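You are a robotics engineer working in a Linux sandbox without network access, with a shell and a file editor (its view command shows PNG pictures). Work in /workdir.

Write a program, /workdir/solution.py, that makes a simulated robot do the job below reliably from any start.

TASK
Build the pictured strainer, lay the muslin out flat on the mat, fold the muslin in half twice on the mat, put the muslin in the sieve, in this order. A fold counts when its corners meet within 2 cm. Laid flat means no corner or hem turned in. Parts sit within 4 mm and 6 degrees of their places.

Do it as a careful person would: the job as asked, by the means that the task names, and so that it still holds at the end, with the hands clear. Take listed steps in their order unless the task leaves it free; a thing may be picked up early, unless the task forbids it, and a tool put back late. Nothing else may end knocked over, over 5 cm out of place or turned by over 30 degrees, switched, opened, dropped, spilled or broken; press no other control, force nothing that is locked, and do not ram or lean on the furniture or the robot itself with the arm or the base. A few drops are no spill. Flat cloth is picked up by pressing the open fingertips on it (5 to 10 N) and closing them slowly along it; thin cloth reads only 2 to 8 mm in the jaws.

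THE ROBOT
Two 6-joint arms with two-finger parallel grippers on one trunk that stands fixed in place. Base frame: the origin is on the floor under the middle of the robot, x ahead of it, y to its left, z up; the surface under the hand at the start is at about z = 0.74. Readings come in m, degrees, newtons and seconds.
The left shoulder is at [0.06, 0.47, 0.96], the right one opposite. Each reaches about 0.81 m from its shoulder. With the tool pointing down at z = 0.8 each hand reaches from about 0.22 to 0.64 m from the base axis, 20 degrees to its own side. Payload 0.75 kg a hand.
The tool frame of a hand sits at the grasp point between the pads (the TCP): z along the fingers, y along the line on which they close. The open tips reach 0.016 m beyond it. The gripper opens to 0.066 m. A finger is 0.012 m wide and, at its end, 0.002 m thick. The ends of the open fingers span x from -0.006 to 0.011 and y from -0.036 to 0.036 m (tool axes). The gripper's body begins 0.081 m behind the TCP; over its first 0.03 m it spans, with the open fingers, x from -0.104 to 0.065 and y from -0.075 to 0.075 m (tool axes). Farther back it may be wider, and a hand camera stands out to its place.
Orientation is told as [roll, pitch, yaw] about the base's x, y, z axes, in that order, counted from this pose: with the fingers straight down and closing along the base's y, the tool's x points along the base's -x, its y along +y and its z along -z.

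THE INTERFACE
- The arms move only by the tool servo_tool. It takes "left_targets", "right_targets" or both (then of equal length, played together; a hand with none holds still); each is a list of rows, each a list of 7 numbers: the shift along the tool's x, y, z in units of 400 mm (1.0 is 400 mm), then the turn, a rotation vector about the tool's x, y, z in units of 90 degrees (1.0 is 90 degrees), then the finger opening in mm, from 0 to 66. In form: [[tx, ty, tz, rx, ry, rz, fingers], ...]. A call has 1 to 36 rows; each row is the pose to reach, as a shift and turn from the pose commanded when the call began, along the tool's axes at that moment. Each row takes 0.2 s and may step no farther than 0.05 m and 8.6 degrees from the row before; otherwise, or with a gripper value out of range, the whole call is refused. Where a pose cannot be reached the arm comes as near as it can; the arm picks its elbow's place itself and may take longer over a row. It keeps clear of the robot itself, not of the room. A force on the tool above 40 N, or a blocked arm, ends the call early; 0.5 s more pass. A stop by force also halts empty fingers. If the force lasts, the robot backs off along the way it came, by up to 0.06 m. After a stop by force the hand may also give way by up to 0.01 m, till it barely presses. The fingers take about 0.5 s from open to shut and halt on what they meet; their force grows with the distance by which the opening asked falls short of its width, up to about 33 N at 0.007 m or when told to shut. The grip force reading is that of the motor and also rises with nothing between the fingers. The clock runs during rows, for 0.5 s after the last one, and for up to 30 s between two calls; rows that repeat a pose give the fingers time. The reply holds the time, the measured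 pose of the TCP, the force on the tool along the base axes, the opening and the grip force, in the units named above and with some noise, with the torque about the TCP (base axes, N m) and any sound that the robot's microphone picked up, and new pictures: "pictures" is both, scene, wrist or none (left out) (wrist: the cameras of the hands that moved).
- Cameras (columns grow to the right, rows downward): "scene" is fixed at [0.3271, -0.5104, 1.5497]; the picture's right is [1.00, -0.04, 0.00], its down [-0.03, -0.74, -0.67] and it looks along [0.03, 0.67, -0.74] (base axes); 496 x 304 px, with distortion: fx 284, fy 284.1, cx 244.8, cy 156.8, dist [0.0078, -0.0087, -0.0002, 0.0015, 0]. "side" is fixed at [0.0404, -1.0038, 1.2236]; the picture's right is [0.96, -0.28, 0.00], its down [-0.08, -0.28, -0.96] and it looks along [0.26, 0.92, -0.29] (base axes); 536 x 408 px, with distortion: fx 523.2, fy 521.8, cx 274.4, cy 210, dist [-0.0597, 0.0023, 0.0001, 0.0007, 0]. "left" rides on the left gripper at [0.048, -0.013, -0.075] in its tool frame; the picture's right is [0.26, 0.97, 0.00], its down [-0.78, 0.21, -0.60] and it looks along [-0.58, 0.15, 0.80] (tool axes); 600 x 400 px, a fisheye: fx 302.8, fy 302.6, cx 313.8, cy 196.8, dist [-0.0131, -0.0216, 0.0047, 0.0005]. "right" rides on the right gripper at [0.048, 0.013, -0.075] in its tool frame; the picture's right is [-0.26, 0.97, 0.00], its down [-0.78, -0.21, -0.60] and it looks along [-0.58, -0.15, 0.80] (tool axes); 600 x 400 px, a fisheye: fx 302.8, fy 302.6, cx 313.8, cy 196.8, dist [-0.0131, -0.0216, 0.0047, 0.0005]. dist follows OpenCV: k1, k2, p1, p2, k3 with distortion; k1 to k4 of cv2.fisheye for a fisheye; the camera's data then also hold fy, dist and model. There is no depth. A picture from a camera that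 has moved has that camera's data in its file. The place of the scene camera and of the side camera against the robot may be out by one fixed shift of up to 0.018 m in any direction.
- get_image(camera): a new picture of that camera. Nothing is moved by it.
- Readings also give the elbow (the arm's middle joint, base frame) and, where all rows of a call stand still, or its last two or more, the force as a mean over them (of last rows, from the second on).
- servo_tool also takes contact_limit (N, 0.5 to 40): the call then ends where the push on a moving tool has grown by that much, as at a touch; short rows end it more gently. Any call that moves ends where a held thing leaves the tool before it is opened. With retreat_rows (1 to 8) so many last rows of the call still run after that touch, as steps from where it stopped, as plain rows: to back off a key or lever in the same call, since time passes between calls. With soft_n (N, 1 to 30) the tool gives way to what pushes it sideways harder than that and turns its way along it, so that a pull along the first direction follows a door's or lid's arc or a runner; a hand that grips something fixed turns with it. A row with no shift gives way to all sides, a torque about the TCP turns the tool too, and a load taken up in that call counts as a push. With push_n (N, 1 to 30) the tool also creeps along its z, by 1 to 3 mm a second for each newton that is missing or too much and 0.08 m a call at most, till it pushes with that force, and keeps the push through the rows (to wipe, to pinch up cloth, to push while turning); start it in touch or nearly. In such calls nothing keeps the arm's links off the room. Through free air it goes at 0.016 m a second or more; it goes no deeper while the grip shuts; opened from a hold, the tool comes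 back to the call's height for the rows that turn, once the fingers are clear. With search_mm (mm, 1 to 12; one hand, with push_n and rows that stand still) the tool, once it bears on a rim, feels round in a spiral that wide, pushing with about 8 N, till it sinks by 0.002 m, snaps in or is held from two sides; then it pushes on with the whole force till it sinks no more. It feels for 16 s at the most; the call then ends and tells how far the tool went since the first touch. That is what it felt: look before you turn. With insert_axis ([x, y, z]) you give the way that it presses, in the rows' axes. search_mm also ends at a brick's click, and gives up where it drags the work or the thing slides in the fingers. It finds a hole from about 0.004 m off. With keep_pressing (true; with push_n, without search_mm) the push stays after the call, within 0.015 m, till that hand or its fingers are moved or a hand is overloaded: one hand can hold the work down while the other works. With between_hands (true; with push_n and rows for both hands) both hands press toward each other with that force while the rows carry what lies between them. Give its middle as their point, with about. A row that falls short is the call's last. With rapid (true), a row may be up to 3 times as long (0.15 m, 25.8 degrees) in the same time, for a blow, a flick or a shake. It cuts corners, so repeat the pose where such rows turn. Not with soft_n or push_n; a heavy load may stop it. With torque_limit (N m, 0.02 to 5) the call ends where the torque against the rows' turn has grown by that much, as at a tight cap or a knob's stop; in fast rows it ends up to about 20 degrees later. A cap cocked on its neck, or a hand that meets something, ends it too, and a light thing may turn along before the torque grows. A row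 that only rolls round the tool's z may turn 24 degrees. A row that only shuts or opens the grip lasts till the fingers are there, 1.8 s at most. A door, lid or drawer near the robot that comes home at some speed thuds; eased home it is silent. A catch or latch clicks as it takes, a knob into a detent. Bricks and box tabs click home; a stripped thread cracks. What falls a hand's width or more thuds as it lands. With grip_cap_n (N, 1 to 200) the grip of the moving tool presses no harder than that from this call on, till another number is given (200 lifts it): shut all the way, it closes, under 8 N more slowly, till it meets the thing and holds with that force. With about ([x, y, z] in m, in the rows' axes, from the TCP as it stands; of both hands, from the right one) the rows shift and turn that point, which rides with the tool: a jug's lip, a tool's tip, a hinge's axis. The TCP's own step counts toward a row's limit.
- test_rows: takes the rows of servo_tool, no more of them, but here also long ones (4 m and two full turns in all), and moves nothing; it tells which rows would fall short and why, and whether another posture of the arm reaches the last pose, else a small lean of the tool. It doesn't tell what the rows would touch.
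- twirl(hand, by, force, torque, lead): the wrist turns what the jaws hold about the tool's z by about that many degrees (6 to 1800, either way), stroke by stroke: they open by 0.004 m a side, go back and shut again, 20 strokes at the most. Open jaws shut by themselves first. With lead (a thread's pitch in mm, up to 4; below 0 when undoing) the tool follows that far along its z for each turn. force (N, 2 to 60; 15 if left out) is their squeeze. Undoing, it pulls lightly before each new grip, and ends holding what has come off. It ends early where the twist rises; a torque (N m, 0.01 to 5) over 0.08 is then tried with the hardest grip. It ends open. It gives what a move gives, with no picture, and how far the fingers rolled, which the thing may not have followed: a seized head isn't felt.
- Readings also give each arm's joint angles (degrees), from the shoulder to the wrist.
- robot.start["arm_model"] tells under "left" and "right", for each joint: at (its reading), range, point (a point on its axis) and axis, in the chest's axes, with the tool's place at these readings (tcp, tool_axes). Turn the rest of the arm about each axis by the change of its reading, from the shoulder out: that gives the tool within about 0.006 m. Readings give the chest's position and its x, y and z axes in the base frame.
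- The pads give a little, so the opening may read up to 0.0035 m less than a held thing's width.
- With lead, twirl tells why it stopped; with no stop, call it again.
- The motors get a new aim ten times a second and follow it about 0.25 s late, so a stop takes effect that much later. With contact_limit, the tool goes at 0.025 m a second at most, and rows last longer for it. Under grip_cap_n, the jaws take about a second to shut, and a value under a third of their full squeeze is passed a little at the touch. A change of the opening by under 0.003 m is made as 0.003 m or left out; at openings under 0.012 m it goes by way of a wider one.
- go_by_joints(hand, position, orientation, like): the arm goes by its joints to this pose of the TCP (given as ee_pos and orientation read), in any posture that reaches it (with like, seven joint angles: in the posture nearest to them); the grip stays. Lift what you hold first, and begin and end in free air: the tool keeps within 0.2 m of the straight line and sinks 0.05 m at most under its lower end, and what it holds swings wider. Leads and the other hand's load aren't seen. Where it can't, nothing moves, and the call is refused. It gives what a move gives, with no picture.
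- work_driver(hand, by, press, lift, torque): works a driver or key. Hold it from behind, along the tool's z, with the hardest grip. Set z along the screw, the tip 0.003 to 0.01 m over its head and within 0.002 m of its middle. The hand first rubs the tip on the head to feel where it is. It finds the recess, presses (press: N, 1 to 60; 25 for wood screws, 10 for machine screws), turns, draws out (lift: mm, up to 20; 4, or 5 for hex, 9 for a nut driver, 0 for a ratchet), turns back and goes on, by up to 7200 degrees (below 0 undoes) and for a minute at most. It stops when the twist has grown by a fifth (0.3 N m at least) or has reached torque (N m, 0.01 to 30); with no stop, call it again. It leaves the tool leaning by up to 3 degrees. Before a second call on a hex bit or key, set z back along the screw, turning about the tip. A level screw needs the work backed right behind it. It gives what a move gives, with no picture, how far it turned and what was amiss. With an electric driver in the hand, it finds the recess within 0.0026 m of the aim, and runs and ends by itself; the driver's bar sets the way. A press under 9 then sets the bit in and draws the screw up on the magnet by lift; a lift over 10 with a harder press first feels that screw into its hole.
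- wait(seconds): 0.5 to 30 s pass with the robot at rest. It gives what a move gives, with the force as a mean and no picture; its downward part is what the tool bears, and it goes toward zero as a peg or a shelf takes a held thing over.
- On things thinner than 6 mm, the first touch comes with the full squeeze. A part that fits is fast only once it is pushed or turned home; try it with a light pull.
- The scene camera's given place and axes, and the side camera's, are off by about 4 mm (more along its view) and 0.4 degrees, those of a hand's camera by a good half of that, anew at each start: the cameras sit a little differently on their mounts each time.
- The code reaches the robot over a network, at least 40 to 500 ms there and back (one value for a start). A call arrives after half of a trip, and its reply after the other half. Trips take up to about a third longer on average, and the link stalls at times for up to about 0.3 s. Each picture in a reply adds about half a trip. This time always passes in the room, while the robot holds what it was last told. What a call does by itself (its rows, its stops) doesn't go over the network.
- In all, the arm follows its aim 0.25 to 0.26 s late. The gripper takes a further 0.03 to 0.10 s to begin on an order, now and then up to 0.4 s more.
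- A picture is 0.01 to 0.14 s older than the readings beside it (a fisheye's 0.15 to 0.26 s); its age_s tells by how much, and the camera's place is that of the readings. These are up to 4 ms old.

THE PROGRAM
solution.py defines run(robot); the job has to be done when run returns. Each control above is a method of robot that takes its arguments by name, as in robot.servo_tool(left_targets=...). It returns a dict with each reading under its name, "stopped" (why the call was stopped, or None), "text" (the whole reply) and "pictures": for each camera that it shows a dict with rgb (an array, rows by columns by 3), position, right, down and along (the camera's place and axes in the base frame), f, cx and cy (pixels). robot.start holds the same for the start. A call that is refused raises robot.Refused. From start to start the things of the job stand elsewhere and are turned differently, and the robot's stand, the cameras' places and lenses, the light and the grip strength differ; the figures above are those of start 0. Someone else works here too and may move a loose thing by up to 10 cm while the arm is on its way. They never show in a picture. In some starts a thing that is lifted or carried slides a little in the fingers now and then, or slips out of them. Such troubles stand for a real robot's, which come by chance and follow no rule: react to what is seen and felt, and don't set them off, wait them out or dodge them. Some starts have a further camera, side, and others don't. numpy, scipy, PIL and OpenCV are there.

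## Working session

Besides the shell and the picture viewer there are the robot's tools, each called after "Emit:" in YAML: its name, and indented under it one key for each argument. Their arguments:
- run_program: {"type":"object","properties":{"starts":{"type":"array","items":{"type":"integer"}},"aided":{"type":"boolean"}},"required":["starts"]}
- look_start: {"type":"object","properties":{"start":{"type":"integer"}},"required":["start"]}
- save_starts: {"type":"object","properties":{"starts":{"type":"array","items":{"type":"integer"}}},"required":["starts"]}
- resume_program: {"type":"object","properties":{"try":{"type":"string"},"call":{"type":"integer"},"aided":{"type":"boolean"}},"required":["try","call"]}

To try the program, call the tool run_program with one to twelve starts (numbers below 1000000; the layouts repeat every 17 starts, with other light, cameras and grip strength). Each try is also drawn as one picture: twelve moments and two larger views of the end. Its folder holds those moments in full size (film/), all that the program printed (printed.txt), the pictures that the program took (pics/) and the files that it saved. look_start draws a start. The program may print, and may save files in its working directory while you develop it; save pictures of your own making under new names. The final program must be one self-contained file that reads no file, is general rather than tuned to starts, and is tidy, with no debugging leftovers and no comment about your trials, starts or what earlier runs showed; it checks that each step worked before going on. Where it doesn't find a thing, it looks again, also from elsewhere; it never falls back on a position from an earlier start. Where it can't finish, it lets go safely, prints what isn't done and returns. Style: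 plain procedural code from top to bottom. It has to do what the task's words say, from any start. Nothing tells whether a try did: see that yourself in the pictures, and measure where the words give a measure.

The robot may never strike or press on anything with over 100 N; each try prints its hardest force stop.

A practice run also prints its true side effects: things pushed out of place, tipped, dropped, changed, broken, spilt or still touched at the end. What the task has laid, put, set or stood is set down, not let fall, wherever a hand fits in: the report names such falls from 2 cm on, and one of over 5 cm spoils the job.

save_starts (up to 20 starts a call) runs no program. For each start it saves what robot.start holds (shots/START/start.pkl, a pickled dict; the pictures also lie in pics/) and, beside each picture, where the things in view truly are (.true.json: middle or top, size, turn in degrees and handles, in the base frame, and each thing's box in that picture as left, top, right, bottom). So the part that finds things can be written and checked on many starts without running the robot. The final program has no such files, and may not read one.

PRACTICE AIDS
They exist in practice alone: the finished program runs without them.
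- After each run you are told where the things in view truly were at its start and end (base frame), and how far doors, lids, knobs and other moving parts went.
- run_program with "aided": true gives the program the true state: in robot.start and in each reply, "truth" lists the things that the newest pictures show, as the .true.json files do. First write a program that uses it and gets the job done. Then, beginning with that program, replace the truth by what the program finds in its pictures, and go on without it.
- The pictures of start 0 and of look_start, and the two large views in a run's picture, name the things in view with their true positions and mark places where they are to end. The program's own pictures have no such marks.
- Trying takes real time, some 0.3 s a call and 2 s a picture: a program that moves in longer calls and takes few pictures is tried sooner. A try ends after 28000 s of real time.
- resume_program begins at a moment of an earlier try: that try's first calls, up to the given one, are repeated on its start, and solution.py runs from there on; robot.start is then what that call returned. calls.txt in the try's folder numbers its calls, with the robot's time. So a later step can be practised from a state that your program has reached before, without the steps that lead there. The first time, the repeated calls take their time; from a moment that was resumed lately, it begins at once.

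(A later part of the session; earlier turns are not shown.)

```bash
cd /workdir && ls && wc -l src/*.py && cat src/70_fold.py
```

```text
a1.py
an.py
b1.py
c1.py
c10.py
c2.py
c9.py
cal1.py
cal2.py
col.py
dev.py
devc.py
e1.py
e2.py
e3.py
ed.py
f1.py
f2.py
f3.py
f4.py
fake.py
fake2.py
fake3.py
fake4.py
fake5.py
fr.py
h1.py
h2.py
h3.py
h4.py
k1.py
k2.py
lock
m1.pkl
m1.py
m2.py
m3.py
mk
mm.py
mm2.py
mont.py
pics
q1.py
q2.py
q3.py
q4.py
q5.py
q6.py
rp.py
runs
s1.py
s10.py
s11.py
s2.py
s3.py
s4.py
s5.py
s6.py
s7.py
s8.py
s9.py
sh.sh
shots
solution.py
src
src_015
src_023
src_026
src_028
src_028b
src_030
src_038
src_039
start0
t1.py
t10.py
t11.py
t12.py
t13.py
t14.py
t15.py
t16.py
t17.py
t18.py
t19.py
t2.py
t20.py
t21.py
t22.py
t3.py
t4.py
t5.py
t6.py
t7.py
t8.py
t9.py
t9lib.py
v
z1.py
z2.py
z3.py
   101 src/10_geom.py
   262 src/20_arm.py
   175 src/30_vision.py
   104 src/35_filter.py
   161 src/40_space.py
    51 src/45_map.py
   130 src/50_things.py
   145 src/52_find.py
   279 src/55_build.py
   175 src/60_cloth.py
   153 src/63_pinch.py
   235 src/65_handle.py
   280 src/70_fold.py
    21 src/80_main.py
  2272 total


# ---------------------------------------------------------------- folding
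# Layers cannot be told apart in a picture, so a corner is only seen while it juts out from the others.
# A fold's end is told by its lowest corner, the way in which the top layer was laid, and the way out to its side.

MIDDLE_RIDGE = (0.001, 0.057, 0.029, 0.0)
END_SCOOP, CORNER_SCOOP = (-0.008, 0.024, 0.024, 0.0033), (-0.008, 0.036, 0.036, 0.005)
STAGGER, OVERLAP, END_INSET, RELEASE, BACK = 0.02, 0.01, 0.045, 0.03, 0.5


def corners_of(cloth):
    return np.c_[four_sides(cloth)[0], np.full(4, MAT_TOP)]


def fold_ends(cloth, toward):
    """The two corners that lie behind and the two that lie ahead in this direction, in matching order."""
    turned = (np.roll(corners_of(cloth), -k, 0) for k in range(4))
    a, b, c, d = max(turned, key=lambda own: unit(own[2] - own[1] + own[3] - own[0]) @ toward)
    return np.array([a, b]), np.array([d, c])


def hand_at(w, point):
    return "left" if point[1] > place_of(w, "mat")[1, 3] else "right"


def outlines_at(w, ends):
    """The muslin's edge near each hand's end, seen from straight above: how far ahead of the corner and out to its side."""
    options = [{hand: watch_pose(w, hand, end["corner"], SIDES[hand] * turn, 0.24) for hand, end in ends.items()}
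               for turn in (0.0, -0.5, 0.5, -1.0)]
    options = [poses for poses in options if all(T is not None for T in poses.values())]
    poses = max(options, key=lambda poses: min(clearance(w, poses), 0.02))
    found = {}
    for hands in in_groups(w, poses):
        park_others(w, hands)
        for hand, view in zip(hands, watch(w, {hand: poses[hand] for hand in hands})):
            cloth, seen = cloth_cells(w, view)
            end, cells = ends[hand], tidy(cloth & seen, 1, 1) > 0
            local = (MAP_XY[cells] - end["corner"][:2]) @ np.c_[end["way"], end["aside"]][:2]
            found[hand] = local[np.all((local > -0.045) & (local < 0.06), 1)]
            corner_map(w, view, end, found[hand])  # DEV
    return found


def outer_corner(end, points):
    """Where the foremost layer's corner lies, counted from the end's lowest corner."""
    if len(points) < 20:
        return -0.045 * (end["way"] + end["aside"])
    ahead = np.percentile(points[points[:, 1] > points[:, 1].max() - 0.035, 0], 99.5)
    aside = np.percentile(points[points[:, 0] > ahead - np.clip(ahead - 0.003, 0.006, 0.016), 1], 99)
    return ahead * end["way"] + aside * end["aside"]


def drag_top(w, drags):
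    """Press each hand's shut fingertips on the top layer at its point, and draw that along by its shift."""
    poses = {hand: hold_pose(w, hand, point + shift / 2, outward(w, hand, point), margin=0.015)
             for hand, (point, shift) in drags.items()}
    poses = {hand: shifted(T, 0.002 * UP - drags[hand][1] / 2) for hand, T in poses.items() if T is not None}
    for hands in in_groups(w, poses) if poses else ():
        come_over(w, {hand: poses[hand] for hand in hands}, dict.fromkeys(hands, [0.0]))
        touch_down(w, {hand: poses[hand] for hand in hands})
        goals = {hand: [shifted(tool(w, hand), drags[hand][1])] for hand in hands}
        move_hands(w, goals, step=0.005, forces={hand: -3.0 * UP + 2.0 * unit(drags[hand][1]) for hand in hands})
        for h in hands: print("dragged", h, (drags[h][1] * 1e3).round(), (miss_of(w, h, goals[h][0], TIP) * 1e3).round(1))  # DEV
        rise(w, hands, 0.04)
        cloth_state(w, "dragged")  # DEV


def true_up(w, ends, short, leave):
    """Draw the top layer out, which is `short` of these ends, until it shows, and back until it juts out by `leave`."""
    ends = dict(ends)
    for attempt in range(4):
        drags = {}
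        if short:
            misses = {hand: -short * end["way"] for hand, end in ends.items()}
        else:
            misses = {hand: outer_corner(ends[hand], points) for hand, points in outlines_at(w, ends).items()}
            print("overhang", {h: (np.array([ends[h]["way"], ends[h]["aside"]]) @ m * 1e3).round(1) for h, m in misses.items()})  # DEV
        for hand, miss in misses.items():
            end = ends[hand]
            corner, way, aside = end["corner"], end["way"], end["aside"]
            if miss @ way < 0.007:
                drags[hand] = (corner - (0.03 + short) * way - 0.028 * aside, (0.016 + short) * way)
                continue
            back = leave * (attempt == 0) * way - miss
            if np.linalg.norm(back) > 0.004:
                drags[hand] = (corner + miss - 0.045 * way - 0.026 * aside, back)
            del ends[hand]
        drag_top(w, drags)
        short = 0.0
        if not ends:
            return True
    return False


def middle_routes(w, hand, middle, spoke, way, trail):
    """Ways for a hand to lift a point of the fold line, swing round and trail both halves down: (grasp, poses)."""
    swing, end = wrap(bearing(trail) - bearing(way)), place_of(w, "mat")[:3, 3] + 0.045 * trail
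    stages = [(middle + (end - 0.18 * trail - middle) * share + 0.145 * UP, share) for share in np.linspace(0, 1, 4)]
    stages += [(end - behind * trail + height * UP, 1.0) for behind, height in ((0.135, 0.1), (0.045, 0.04), (0.0, 0.008))]
    found = []
    for grasp in grasps_at(w, hand, middle + spoke - MIDDLE_RIDGE[2] * way, way, MIDDLE_RIDGE):
        yaw, route = split_turn(w[hand], grasp["pose"])[2], []
        for point, share in stages:
            T = hold_pose(w, hand, point + rot(UP * swing * share) @ (spoke + 0.0015 * unit(spoke)), yaw + swing * share)
            if T is None or abs(split_turn(w[hand], T)[2] - yaw - swing * share) > 1:
                break
            route.append(T)
        else:
            found.append((grasp, route))
    return found


def plan_first_fold(w, cloth, side):
    """Both hands' grasps and routes, and the way they trail, for a closed edge on the far (1) or near (-1) side; or None."""
    behind, ahead = fold_ends(cloth, side * heading(yaw_of(lay_frame(w))))
    way = unit((ahead - behind).sum(0))
    right, left = sorted((behind + ahead) / 2 - STAGGER / 2 * way, key=lambda point: point[1])
    for turn in (-0.7, -0.55):
        trail = side * heading(turn)
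        for reach in (0.36, 0.4, 0.3):
            options = [middle_routes(w, hand, (left + right) / 2, SIDES[hand] * reach * (left - right), way, trail) for hand in HANDS]
            for both in sorted(itertools.product(*options), key=lambda both: both[0][0]["cost"] + both[1][0]["cost"]):
                grasps, routes = (dict(zip(HANDS, own)) for own in zip(*both))
                if tightest(w, {hand: grasps[hand]["pose"] for hand in HANDS}, routes) > 0.004:
                    print("fold plan", turn, reach, [np.degrees(split_turn(w[h], T)).round() for h in HANDS for T in (grasps[h]["pose"], routes[h][3], routes[h][-1])])  # DEV
                    return grasps, routes, trail
    return None


def fold_first(w, cloth):
    """Lift the flat muslin along its middle line and trail it down, the hem last held on top; tell whether it is true."""
    side = 1 if not w["held_at"] or np.mean(w["held_at"], 0)[0] < cloth["middle"][0] else -1
    plan = plan_first_fold(w, cloth, side) or plan_first_fold(w, cloth, -side)
    if plan is None:
        return False
    grasps, routes, way = plan
    begin_fold(w, 1, -grasps["left"]["way"], side); w["_way"] = -way  # DEV
    if not pinch(w, grasps):
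        return False
    carry(w, {hand: routes[hand][:4] for hand in HANDS}, 0.025)
    held = carry(w, {hand: routes[hand][4:] for hand in HANDS}, 0.018)
    w["held_at"], w["open_side"] = [tip_of(tool(w, hand)) for hand in HANDS], -way
    let_go(w, dict.fromkeys(HANDS, way), 0.024)
    cloth = search_cloth(w)
    closed, hem = fold_ends(cloth, -way)
    if not held or np.abs((closed - hem) @ way - (SIDE + STAGGER) / 2).max() > 0.02:
        return False
    ends = {hand_at(w, own): {"corner": own, "way": -way, "aside": unit(own - other)} for own, other in (hem, hem[::-1])}
    for hand, points in outlines_at(w, ends).items():
        found = outer_corner(ends[hand], points)
        ends[hand]["corner"] = ends[hand]["corner"] + found
        ends[hand]["gap"] = np.linalg.norm(points - [found @ -way, found @ ends[hand]["aside"]], axis=1).min(initial=1.0)
    length = np.linalg.norm(ends["left"]["corner"] - ends["right"]["corner"])
    print("lower", length, [(e["corner"].round(4), round(e["gap"] * 1e3, 1)) for e in ends.values()])  # DEV
    w["ends"] = ends
    return true_up(w, ends, STAGGER, 0.0)


def turning_route(w, hand, grasp, start, goal):
    """How far back the fingers can point, and the poses that turn the muslin's point `start` over onto `goal`; or None."""
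    way, first = unit(goal - start), tip_of(grasp["held"])
    span = goal - start + (OVERLAP - 2 * (first - start) @ way) * way
    twist = 2 * wrap(bearing(way) - bearing(grasp["way"]))
    hinge = np.cross(UP, rot(UP * twist) @ grasp["way"])
    for back in np.arange(BACK, -0.65, -0.1):
        route = [at_tip(rot(hinge * back * share) @ rot(UP * twist * share) @ grasp["held"][:3, :3],
                        first + span * (1 - np.cos(np.pi * share)) / 2
                        + UP * (0.008 * share + 0.38 * (span @ way) * np.sin(np.pi * share)))
                 for share in np.linspace(0.1, 1.0, 10)]
        if all(fits(w, hand, T, 0.003) for T in [shifted(route[-1], RELEASE * way)] + route[::-1]):
            return back, route
    return None


def layer_left(w, hand, edge, way):
    """Whether the hand's camera still sees muslin lying where the edge was lifted from."""
    cloth, seen = cloth_cells(w, look(w, hand))
    zone = seen & covered(upright(*(edge + 0.014 * way), bearing(way)), 0.009, 0.02)
    print("zone", zone.sum(), (cloth & zone).sum())  # DEV
    return (cloth & zone).sum() > 0.2 * zone.sum()


def lift_all_layers(w, hand, grasp, edge, route):
    """Pinch the muslin's edge and lift it along the route; put it back if it slips or a layer stays behind."""
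    if not pinch(w, {hand: grasp}):
        return False
    held = carry(w, {hand: route}, 0.014)
    cloth_state(w, "lifted")  # DEV
    if held and not layer_left(w, hand, edge, grasp["way"]):
        return True
    carry(w, {hand: route[-2::-1] + [raised(grasp["held"], 0.005)]}, 0.014)
    let_go(w, {hand: -grasp["way"]}, 0.02)
    return False


def plan_second_fold(w, cloth, style):
    """The best way for the left hand to scoop up one end of the doubled muslin and turn it over, or None."""
    plans = []
    for cost, (moved, resting) in enumerate((HANDS[::-1], HANDS)):
        start, goal = w["ends"][moved]["corner"], w["ends"][resting]["corner"]
        way = unit(goal - start)
        across = np.cross(way, np.cross(way, w["open_side"]))
        point = start + END_INSET * across
        for skew in (0.0, 0.25, 0.5):
            for grasp in edge_grasps(w, "left", cloth, point, np.cos(skew) * way + np.sin(skew) * across, style):
                if found := turning_route(w, "left", grasp, start, goal):
                    plans.append({"cost": cost + grasp["cost"] + 4 * skew ** 2 - 1.5 * found[0], "hand": "left", "grasp": grasp,
                                  "route": found[1], "point": point, "back": found[0], "skew": skew,
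                                  "end": {"corner": goal, "way": way, "aside": -across}})
    return min(plans, key=lambda plan: plan["cost"], default=None)


def fold_second(w, cloth):
    """Turn one end of the doubled muslin over onto the other; tell whether the corners were seen to meet."""
    style = END_SCOOP
    for _ in range(3):
        plan = plan_second_fold(w, cloth, style)
        if plan is None:
            return False
        hand, route, end = plan["hand"], plan["route"], plan["end"]
        print("turn", hand, plan["grasp"]["style"], plan["skew"], round(plan["back"], 2), end["way"].round(1)); begin_fold(w, 2, end["way"], end["corner"])  # DEV
        if lift_all_layers(w, hand, plan["grasp"], plan["point"], route[:3]):
            break
        cloth, style = search_cloth(w), widened(plan["grasp"])["style"]
    else:
        return False
    carry(w, {hand: route[3:]}, 0.014)
    settle(w, hand, route[-1], 0.003, TIP, 1)
    print("turned", miss_of(w, hand, route[-1], TIP) * 1e3, w[hand]["opening"]); cloth_state(w, "down")  # DEV
    level = at_tip(rot(np.cross(end["way"], UP) * max(plan["back"], 0)) @ route[-1][:3, :3], tip_of(route[-1]) - LOWER * UP)
    let_go(w, {hand: end["way"]}, RELEASE, poses={hand: level}, opening=20.0)
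    cloth_state(w, "released")  # DEV
    w["open_end"] = end["way"]
    for inset in SWEEPS:
        smooth_out(w, [(end["corner"] + 0.004 * end["way"] - inset * end["aside"], -end["way"])])
    return true_up(w, {hand_at(w, end["corner"]): end}, 0.0, 0.006)


def sieve_route(w, grasp, inward):
    """The left hand's poses that take the hanging muslin over the sieve and trail it in, and the way it trails; or None."""
    sieve, routes = place_of(w, "sieve"), []
    floor, first_yaw = sieve[:3, 3] - UP * 0.03, split_turn(w["left"], grasp["held"])[2]
    for way in (heading(yaw_of(sieve) + (k + 0.5) * np.pi / 2) for k in range(4)):
        yaw = first_yaw + wrap(bearing(way) - bearing(-inward))
        points = [floor + way * ahead + UP * height for ahead, height in
                  ((-0.075, 0.195), (-0.075, 0.145), (-0.02, 0.092), (0.035, 0.038), (0.055, 0.011))]
        route = [hold_pose(w, "left", np.r_[(tip_of(grasp["held"]) + 0.1 * inward)[:2], points[0][2]], first_yaw)]
        route += [hold_pose(w, "left", point, yaw, margin=-1.0) for point in points]
        if all(T is not None for T in route) and all(abs(split_turn(w["left"], T)[2] - yaw) < 1 for T in route[1:]):
            routes.append((abs(yaw - first_yaw) + 4 * tilt_of(route[-1] @ pose(DOWN)), route, way))
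    return min(routes, key=lambda option: option[0])[1:] if routes else None


def put_in_sieve(w, cloth, style):
    """Scoop up the folded muslin by its loose corners and lay it in the sieve; tell whether it arrived."""
    corners = corners_of(cloth)
    corner = max(corners, key=lambda corner: corner @ (w["open_side"] + w["open_end"]))
    inward = unit(corners.mean(0) - corner)
    grasps = [dict(grasp, cost=grasp["cost"] + 4 * skew ** 2) for skew in (0.0, 0.3, -0.3, 0.6, -0.6)
              for grasp in edge_grasps(w, "left", cloth, corner + 0.04 * abs(skew) * (inward - rot(UP * skew) @ inward), rot(UP * skew) @ inward, style)]
    for grasp in sorted(grasps, key=lambda grasp: grasp["cost"]):
        plan = sieve_route(w, grasp, inward)
        lift = [hold_pose(w, "left", tip_of(grasp["held"]) + ahead * inward + height * UP, split_turn(w["left"], grasp["held"])[2])
                for ahead, height in ((0.005, 0.03), (0.03, 0.07))]
        if plan is None or any(T is None for T in lift):
            continue
        print("carry", grasp["style"], np.degrees(wrap(bearing(grasp["way"]) - bearing(inward))).round(), np.degrees(split_turn(w["left"], grasp["pose"])).round())  # DEV
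        if not lift_all_layers(w, "left", grasp, corner, lift):
            return False
        route, way = plan
        held = carry(w, {"left": route[:1]}, 0.025) and carry(w, {"left": route[1:2]}, 0.025)
        cloth_state(w, "hanging")  # DEV
        held = held and carry(w, {"left": route[2:]}, 0.012)
        cloth_state(w, "down")  # DEV
        set_grips(w, ["left"], 20.0)
        ahead = shifted(tool(w, "left"), 0.014 * way)
        move(w, "left", ahead, raised(ahead, 0.1), grip=26.0, step=0.014)
        return held
    return False
```

```bash
cd /workdir && cat src/63_pinch.py src/65_handle.py
```

```text
# ---------------------------------------------------------------- pinching the muslin
# A style tells where the outer and the inner finger start and where they meet, counted inward from the muslin's edge,
# and how much lower the outer one stands. A scoop sweeps the outer finger along the mat against the inner one, and
# takes all layers by a short tab; a ridge has both fingers on the cloth, and gathers its top layer alone.

SCOOP, RIDGE = (-0.007, 0.021, 0.021, 0.0025), (0.006, 0.048, 0.027, 0.0)
PINCH_PUSH, HEM_INSET = 7.0, 0.008


def level_pose(w, hand, spot, yaw, tilt):
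    """The most upright pose with both fingertips on the spot, tipped by the rotation vector `tilt`, and its cost; or None."""
    for pitch in sorted(np.radians(np.arange(-50, 51, 5)), key=abs):
        T = raised(at_tip(rot(tilt) @ tool_axes(yaw, pitch), spot), 0.006 * abs(np.sin(pitch)))
        if fits(w, hand, T, 0.006) and fits(w, hand, raised(T, 0.04), 0.006):
            return (pitch / 0.6) ** 2 + 0.1 * wrap(yaw - outward(w, hand, spot)) ** 2, T
    return None


def grasps_at(w, hand, edge, way, style):
    """The ways for a hand to pinch in this style from the edge point inward along `way`: its poses open and shut."""
    outer, inner, meet, lower = style
    spot = edge + (outer + inner) / 2 * way
    spot[2] = (MAT_TOP if on_mat_by(w, edge + inner * way) > 0 else TABLE) + 0.001
    level = (on_mat_by(w, edge + outer * way) > 0) == (spot[2] > MAT_TOP)
    tilt = np.cross(way, UP) * lower / (inner - outer) * (1.0 if level else 0.4)
    return [{"cost": cost, "way": way, "style": style, "pose": T, "held": shifted(T, (meet - (outer + inner) / 2) * way)}
            for cost, T in filter(None, (level_pose(w, hand, spot, bearing(way) + flip, tilt) for flip in (-np.pi / 2, np.pi / 2)))]


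def closing_pose(grasp, opening):
    return between(grasp["held"], grasp["pose"], opening / opening_for(grasp))


def on_one_level(w, edge, way, style):
    """Whether the mat's edge leaves the fingers free to close in this style."""
    outer, inner = (on_mat_by(w, edge + far * way) for far in style[:2])
    return max(outer, inner) < -0.006 or inner > 0.006 and outer > (0.001 if style[0] > 0 else -0.016)


def edge_grasps(w, hand, cloth, point, way, style):
    """The ways for a hand to pinch the muslin's edge near a point, closing along `way`."""
    for aside in sorted(np.arange(-0.024, 0.025, 0.002), key=abs):
        track = [point + aside * np.cross(UP, way) + far * way for far in np.arange(-0.01, 0.02, 0.001)]
        edge = next((spot for spot in track if depth_in(cloth, spot) > 0.0005), None)
        if edge is None or depth_in(cloth, edge + style[1] * way) < HEM_INSET:
            continue
        for extra, own in enumerate([style] + [(*np.add(RIDGE[:3], deeper), 0.0) for deeper in np.arange(0.0, 0.035, 0.006)]):
            if on_one_level(w, edge, way, own):
                return [dict(grasp, cost=grasp["cost"] + 20 * abs(aside) + 0.6 * extra + (extra > 0))
                        for grasp in grasps_at(w, hand, edge, way, own)]
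        break
    return []


def widened(grasp):
    """The grasp to try where this one came up empty."""
    outer, inner, meet, lower = grasp["style"]
    more = min(0.016, 0.065 - (inner - outer))
    out, along = (0.15 * more, 0.85 * more) if outer < 0 else (more / 2, 0.0)
    style = (outer - out, inner + more - out, meet + along, lower)
    return dict(grasp, style=style, pose=shifted(grasp["pose"], (style[0] + style[1] - outer - inner) / 2 * grasp["way"]),
                held=shifted(grasp["held"], (style[2] - meet) * grasp["way"]))


def opening_for(grasp):
    return 1000 * (grasp["style"][1] - grasp["style"][0])


def holds_cloth(w, hand):
    return w[hand]["opening"] > 0.0008


def close_on_cloth(w, grasps):
    """Press the open fingertips down, close them slowly, and lift a little."""
    touch_down(w, {hand: grasp["pose"] for hand, grasp in grasps.items()})
    press(w, PINCH_PUSH, {hand: [opening_for(grasp)] for hand, grasp in grasps.items()})
    for h, g in grasps.items(): print('pressed', h, g["style"], miss_of(w, h, g["pose"], TIP) * 1e3, w[h]['force'], np.degrees(split_turn(w[h], g["pose"])).round())  # DEV
    goals, grips = {}, {}
    for hand, grasp in grasps.items():
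        grips[hand] = [*np.linspace(opening_for(grasp), 13.0, 6), 0.0, 0.0, 0.0]
        sunk = miss_of(w, hand, grasp["pose"], TIP)[2]
        goals[hand] = [raised(closing_pose(grasp, grip), sunk) for grip in grips[hand][1:7]]
    if not move_hands(w, goals, step=0.012, grip=grips, forces=dict.fromkeys(grasps, -PINCH_PUSH * UP)):
        press(w, PINCH_PUSH, dict.fromkeys(grasps, [0.0] * 2))
    for h, g in grasps.items(): print('shut', h, w[h]['opening'], miss_of(w, h, g["held"], TIP) * 1e3, w[h]['force'])  # DEV
    for _ in range(3):
        if move_hands(w, {hand: [raised(grasp["held"], 0.025)] for hand, grasp in grasps.items()}, step=0.012, grip=0.0):
            break
    print('lifted', [w[h]['opening'] for h in grasps])  # DEV
    regain_aims(w, grasps)


def in_groups(w, poses):
    """The hands together if there is room for both at these poses, else one by one."""
    return [list(poses)] if clearance(w, poses) > 0.005 else [[hand] for hand in poses]


def park_others(w, hands):
    for hand in HANDS:
        if hand not in hands and np.linalg.norm(miss_of(w, hand, park(w, hand))) > 0.03:
            travel(w, {hand: park(w, hand)})


def come_over(w, poses, grips):
    """Bring these hands down to just above their poses, with the other one out of the way."""
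    park_others(w, poses)
    travel(w, {hand: raised(T, 0.08) for hand, T in poses.items()}, {hand: [raised(T, 0.014)] for hand, T in poses.items()},
           grip=grips, learn=True)


def pinch(w, grasps):
    """Take the muslin with these grasps, widening those that come up empty; tell whether all hands hold it."""
    come_over(w, {hand: grasp["pose"] for hand, grasp in grasps.items()},
              {hand: [opening_for(grasp)] for hand, grasp in grasps.items()})
    close_on_cloth(w, grasps)
    empty = {hand: widened(grasp) for hand, grasp in grasps.items() if not holds_cloth(w, hand)}
    if empty and clearance(w, {hand: grasp["pose"] for hand, grasp in empty.items()}) > 0:
        grasps.update(empty)
        move_hands(w, {hand: [raised(grasp["pose"], 0.016)] for hand, grasp in empty.items()},
                   grip={hand: [opening_for(grasp)] for hand, grasp in empty.items()})
        close_on_cloth(w, empty)
    if all(holds_cloth(w, hand) for hand in grasps):
        return True
    w["missed_at"] += [tip_of(grasp["held"]) for hand, grasp in grasps.items() if not holds_cloth(w, hand)]
    move_hands(w, {hand: [raised(grasp["held"], 0.003)] for hand, grasp in grasps.items()}, step=0.012)
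    let_go(w, {hand: -grasp["way"] for hand, grasp in grasps.items()})
    return False


def carry(w, routes, step):
    """Take the muslin along the routes; if it slips, go on with what is still held. Tell whether it all arrived."""
    if not move_hands(w, routes, step=step) and any(holds_cloth(w, hand) for hand in routes):
        regain_aims(w, routes)
        move_hands(w, {hand: route[-1:] for hand, route in routes.items()}, step=step)
    return all(holds_cloth(w, hand) for hand in routes)


def let_go(w, aways, stroke=0.03, force=0.0, poses=None, opening=16.0):
    """Open the fingers and stroke them off the muslin, each hand its own way, so that the tab it held lies down."""
    poses = poses or {hand: tool(w, hand) for hand in aways}
    set_grips(w, aways, min(opening, 16.0))
    ends = {}
    for hand, away in aways.items():
        steps = [shifted(poses[hand], share * stroke * away) for share in (1.0, 0.75, 0.5, 0.25, 0.0)]
        ends[hand] = next((T for T in steps if fits(w, hand, T, 0.002)), steps[-1])
    for goals, options in (({hand: [T] for hand, T in ends.items()}, {"step": 0.008, "forces": dict.fromkeys(ends, -force * UP)}),
                           ({hand: [raised(T, 0.07)] for hand, T in ends.items()}, {})):
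        for _ in range(3):
            if move_hands(w, goals, grip=opening, **options):
                break
        print("stroked", *[(h, miss_of(w, h, goals[h][0], TIP) * 1e3, w[h]["force"]) for h in goals]) if options else 0  # DEV


# ---------------------------------------------------------------- laying the muslin out

IRON = 2.5
SMOOTHING, SMOOTH_PUSH = (0.001, 0.059, 0.059, -0.002), 4.0


def is_near(jut, points):
    return float(any(np.linalg.norm((jut["point"] - point)[:2]) < 0.05 for point in points))


def trail_route(w, hand, T):
    """Poses that lift the muslin from the pinch at T and trail it down across the mat, toward the hand's side; or None."""
    along, yaw = np.array([0.0, SIDES[hand], 0.0]), split_turn(w[hand], T)[2]
    for nearer in np.arange(0.0, 0.1, 0.015):
        middle = place_of(w, "mat")[:3, 3] + [-0.6 * nearer, -0.025, 0.0]
        points = [tip_of(T) + UP * 0.25, middle + (nearer - 0.13) * along + UP * (0.35 - nearer),
                  middle + (nearer - 0.13) * along + UP * (0.27 - nearer), middle + 0.09 * along + UP * 0.05,
                  middle + 0.12 * along + UP * 0.006]
        route = [hold_pose(w, hand, point, yaw) for point in points]
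        if all(step is not None for step in route):
            return route
    return None


def draw_out(w, cloth):
    """Lift the muslin by one point of its outline, and lay it out lengthwise over the mat."""
    options = [(jut["turn"] + 2 * jut["likeness"] - 0.3 * (grasp["cost"] + skew ** 2) - is_near(jut, w["missed_at"])
                + w["chance"].uniform(0, 0.2), hand, grasp, jut)
               for hand in HANDS for jut in jutting_points(cloth) for skew in (0.0, 0.5, -0.5)
               for grasp in edge_grasps(w, hand, cloth, jut["point"], heading(jut["inward"] + skew), SCOOP)]
    for _, hand, grasp, jut in sorted(options, key=lambda option: -option[0]):
        route = trail_route(w, hand, grasp["held"])
        if route is not None:
            if pinch(w, {hand: grasp}):
                carry(w, {hand: route}, 0.035)
                w.update(held_at=[], missed_at=[], on_mat=True)
                let_go(w, {hand: np.array([0.0, SIDES[hand], 0.0])})
            return


def lay_frame(w):
    """Where the muslin is to lie: on the mat, turned and shifted a little toward where the hands reach its corners best."""
    mat = place_of(w, "mat")
    yaw = wrap(yaw_of(mat), np.pi / 2)
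    turn = np.clip(0.4 * yaw, -0.14, 0.14)
    return upright(*mat[:3, 3], yaw - turn) @ pose(p=[0.0, 0.1 * abs(turn) - 0.017, 0.0])


def lay_route(w, hand, plan, grasp, width, drag=0.0):
    """A hand's poses from holding the muslin up, `width` from the other hand, to having trailed it down; or None."""
    inset = abs(cross2(plan["span"], tip_of(grasp["held"]) - plan["pair"][hand]["point"]))
    end = SIDE / 2 - min(inset, 0.025) if plan["hem"] else 0.07
    across = min(width / 2, 0.116) - (hand == "right") * width
    yaw = split_turn(w[hand], grasp["held"])[2] + plan["swing"]
    route = [hold_pose(w, hand, apply(lay_frame(w), [plan["way"] * (end - behind), across, height]), yaw)
             for behind, height in ((0.27 + drag, 0.27), (0.235 + drag, 0.19), (0.065 + drag / 2, 0.045), (0.0, 0.003))]
    if all(T is not None and abs(split_turn(w[hand], T)[2] - yaw) < 1 for T in route) and (drag == 0 or tip_of(route[0])[0] > TABLE_EDGE - 0.027):
        return route
    return None


def plan_spread(w, cloth, pair, hem):
    """How both hands pinch these two points and lay the muslin down, the same side up; or None."""
    span = pair["left"]["point"] - pair["right"]["point"]
    plan = {"pair": pair, "hem": hem, "span": unit(span), "swing": wrap(yaw_of(lay_frame(w)) + np.pi / 2 - bearing(span)),
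            "way": np.sign(cross2(span, cloth["middle"] - pair["right"]["point"]))}
    options = {hand: [dict(grasp, cost=grasp["cost"] + 2 * (skew - 0.4) ** 2) for skew in (0.4, -0.4, 0.0, 0.8, 1.2, 1.57)
                      for grasp in edge_grasps(w, hand, cloth, pair[hand]["point"], -SIDES[hand] * heading(
                          bearing(span) - SIDES[hand] * plan["way"] * skew), pair[hand]["style"])] for hand in HANDS}
    tried = 0
    for both in sorted(((a, b) for a in options["left"] for b in options["right"]), key=lambda p: p[0]["cost"] + p[1]["cost"]):
        grasps = dict(zip(HANDS, both))
        held = {hand: grasp["held"] for hand, grasp in grasps.items()}
        if any(grasp.get("useless") for grasp in both) or clearance(w, held) < 0.006:
            continue
        width = np.linalg.norm(tip_of(held["left"]) - tip_of(held["right"]))
        routes = {hand: lay_route(w, hand, plan, grasps[hand], width) for hand in HANDS}
        for hand in HANDS:
            grasps[hand]["useless"] = routes[hand] is None
        if all(routes.values()):
            routes = {hand: [raised(held[hand], 0.17)] + routes[hand] for hand in HANDS}
            if tightest(w, held, routes) > 0.003:
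                return dict(plan, grasps=grasps, routes=routes, cost=both[0]["cost"] + both[1]["cost"] + 0.5 * plan["swing"] ** 2)
            tried += 1
            if tried > 4:
                break
    return None


def choose_spread(w, cloth):
    """The plan for the two points of the outline that are most like the ends of one hem, or None."""
    juts, outline, pairs = jutting_points(cloth), cloth["outline"], []
    for jut in juts:
        layered = 0.36 < cloth["share"] < 0.65 and len(w["held_at"]) and not is_near(jut, w["held_at"])
        jut["style"] = RIDGE if layered else SCOOP
    for first in juts:
        for second in juts:
            span = second["point"] - first["point"]
            length, count = np.linalg.norm(span), (second["index"] - first["index"]) % len(outline)
            if length < 0.15 or count > len(outline) / 2:
                continue
            bulge = np.abs(cross2(unit(span), np.roll(outline, -first["index"], 0)[:count] - first["point"][:2])).max()
            hem = bulge < 0.018 and 0.19 < length < 0.262
            again = is_near(first, w["held_at"]) * is_near(second, w["held_at"])
            score = (first["likeness"] + second["likeness"] + 0.3 * (first["turn"] + second["turn"])
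                     + 4 * length - 3 * (length > 0.27) + hem * (1 + 2 * max(first["likeness"], second["likeness"]))
                     - 4 * again - 0.7 * (is_near(first, w["missed_at"]) + is_near(second, w["missed_at"]))
                     + w["chance"].uniform(0, 0.2))
            if hem and cloth["share"] > 0.8:
                score += 3 * np.exp(-(min(length - SIDE, 0) / 0.012) ** 2) + 3.4 * again
            pairs += [(score, dict(zip(HANDS, pair)), hem) for pair in ((first, second), (second, first))
                      if pair[0]["point"][1] - pair[1]["point"][1] > -0.06]
    best = None
    for score, pair, hem in sorted(pairs, key=lambda pair: -pair[0]):
        if best is not None and score < best["score"]:
            break
        plan = plan_spread(w, cloth, pair, hem)
        if plan is not None and (best is None or score - 0.3 * plan["cost"] > best["score"]):
            best = dict(plan, score=score - 0.3 * plan["cost"])
    return best


def hands_apart(w):
    return np.linalg.norm(tip_of(tool(w, "left")) - tip_of(tool(w, "right")))


def draw_taut(w, poses, step, most):
    """Move the hands apart from these poses until they lag, or are as far apart as the muslin allows."""
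    along = tip_of(poses["left"]) - tip_of(poses["right"])
    for extra in np.arange(step, most - np.linalg.norm(along) + step / 2, step):
        move_hands(w, {hand: [shifted(poses[hand], SIDES[hand] * unit(along) * extra / 2)] for hand in HANDS}, step=0.012)
        lag = np.linalg.norm(along) + extra - hands_apart(w)
        print("stretch", round(hands_apart(w), 4), round(lag * 1e3, 1), w["left"]["opening"], w["right"]["opening"])  # DEV
        if lag > 0.007 or not all(holds_cloth(w, hand) for hand in HANDS):
            break


def spread_out(w, cloth, plan):
    """Lift the muslin with both hands, draw it taut, and trail it down on the mat."""
    grasps, routes = plan["grasps"], plan["routes"]
    if not pinch(w, grasps):
        return
    held = carry(w, {hand: routes[hand][:2] for hand in HANDS}, 0.035)
    if held:
        draw_taut(w, {hand: routes[hand][1] for hand in HANDS}, 0.014 if plan["hem"] else 0.022,
                  SIDE - 0.008 if cloth["share"] > 0.75 else 1.15 * SIDE)
        plan["hem"] = hands_apart(w) < SIDE + 0.005 and (plan["hem"] or hands_apart(w) > 0.18)
        for drag in (0.07, 0.05, 0.03, 0.0) if plan["hem"] else (0.0,):
            taut = {hand: lay_route(w, hand, plan, grasps[hand], hands_apart(w) - 0.004, drag) for hand in HANDS}
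            if all(taut.values()) and tightest(w, {hand: tool(w, hand) for hand in HANDS}, taut) > 0:
                routes = taut
                print("drag", drag)  # DEV
                break
    cloth_state(w, "hanging")  # DEV
    held = carry(w, {hand: routes[hand][-4:] for hand in HANDS}, 0.024)
    cloth_state(w, "down")  # DEV
    w.update(held_at=[tip_of(tool(w, hand)) for hand in HANDS], missed_at=[])
    let_go(w, {hand: -rot(UP * plan["swing"]) @ grasps[hand]["way"] for hand in HANDS}, 0.036, IRON * held,
           {hand: routes[hand][-1] for hand in HANDS})


def smoothing_stroke(w, corner, inward):
    """The best way to pin the muslin near a corner with one finger and stroke out over it with the other, or None."""
    options = []
    for hand in HANDS:
        for skew in (0.0, 0.35, -0.35, 0.65, -0.65):
            way = rot(UP * skew) @ inward
            edge = corner + 0.009 * (inward - way)
            options += [(grasp["cost"] + 2 * skew ** 2 + 0.2 * SIDES[hand] * inward[1], hand, grasp)
                        for grasp in grasps_at(w, hand, edge, way, SMOOTHING)
                        if fits(w, hand, shifted(grasp["pose"], -0.008 * way), 0.006)]
    return min(options, key=lambda option: option[0])[1:] if options else None


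def smoothing_pose(grasp, opening):
    """The pose with the inner finger at its place and the outer one, this far off, just clear of the muslin."""
    tilt = SMOOTHING[3] * (1000 / max(opening, 14.0) - 1000 / opening_for(grasp))
    T = closing_pose(grasp, opening)
    return at_tip(rot(np.cross(grasp["way"], UP) * tilt) @ T[:3, :3], tip_of(T))


def smooth_corners(w, strokes):
    """Press the fingertips on the muslin and open them, so that the outer ones lay its corners down."""
    grips = [*np.linspace(12.0, 58.0, 8), OPEN]
    firsts = {hand: smoothing_pose(grasp, grips[0]) for hand, grasp in strokes.items()}
    come_over(w, firsts, dict.fromkeys(strokes, grips[:1]))
    touch_down(w, firsts)
    goals = {hand: [raised(smoothing_pose(grasp, grip), miss_of(w, hand, firsts[hand], TIP)[2]) for grip in grips]
             for hand, grasp in strokes.items()}
    move_hands(w, goals, step=0.03, grip=dict.fromkeys(strokes, grips + [OPEN] * 3),
               forces=dict.fromkeys(strokes, -SMOOTH_PUSH * UP))
    print("smoothed", *[(h, miss_of(w, h, goals[h][-1], TIP) * 1e3, w[h]["force"]) for h in goals])  # DEV
    rise(w, strokes, 0.06)


def smooth_out(w, corners):
    """Stroke down these corners, each given with its way into the muslin; two at a time where there is room."""
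    strokes = list(filter(None, (smoothing_stroke(w, *corner) for corner in sorted(corners, key=lambda corner: corner[0][0]))))
    print("strokes", [(h, g["pose"][:2, 3].round(2), round(g["cost"], 1)) for h, g in strokes])  # DEV
    while strokes:
        now = dict([strokes.pop(0)])
        if strokes and strokes[0][0] not in now:
            now.update([strokes.pop(0)])
        for hands in in_groups(w, {hand: grasp["held"] for hand, grasp in now.items()}):
            smooth_corners(w, {hand: now[hand] for hand in hands})
        cloth_state(w, "smoothed")  # DEV


def lay_flat(w, cloth):
    """Work on the muslin until it lies flat on the mat, and give its outline."""
    smoothed, near_misses = False, 0
    for _ in range(30):
        corners, gaps = corner_gaps(cloth)
        corners = np.c_[corners, np.full(4, MAT_TOP)]
        on_mat = min(on_mat_by(w, corner) for corner in corners) > -0.01
        if on_mat and has_folds(cloth, 0):
            return cloth
        near_misses += cloth["share"] > 0.9 and not smoothed
        small = 0.005 < gaps.max() < (0.017 if near_misses < 3 else 0.03) and cloth["share"] > 0.96
        smoothed = on_mat and small and not smoothed
        if smoothed:
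            smooth_out(w, [(corner, unit(corners.mean(0) - corner)) for corner in corners[gaps > 0.005]])
        else:
            in_reach = cloth["middle"][1] > place_of(w, "mat")[1, 3] - 0.2
            plan = choose_spread(w, cloth) if in_reach and near_misses < 7 else None
            if plan: print("plan", round(plan["score"], 1), plan["hem"], plan["way"], round(plan["swing"], 1))  # DEV
            if plan:
                spread_out(w, cloth, plan)
            else:
                draw_out(w, cloth)
                near_misses = 0
        cloth = search_cloth(w)
    raise GiveUp("the muslin does not lie flat")
```

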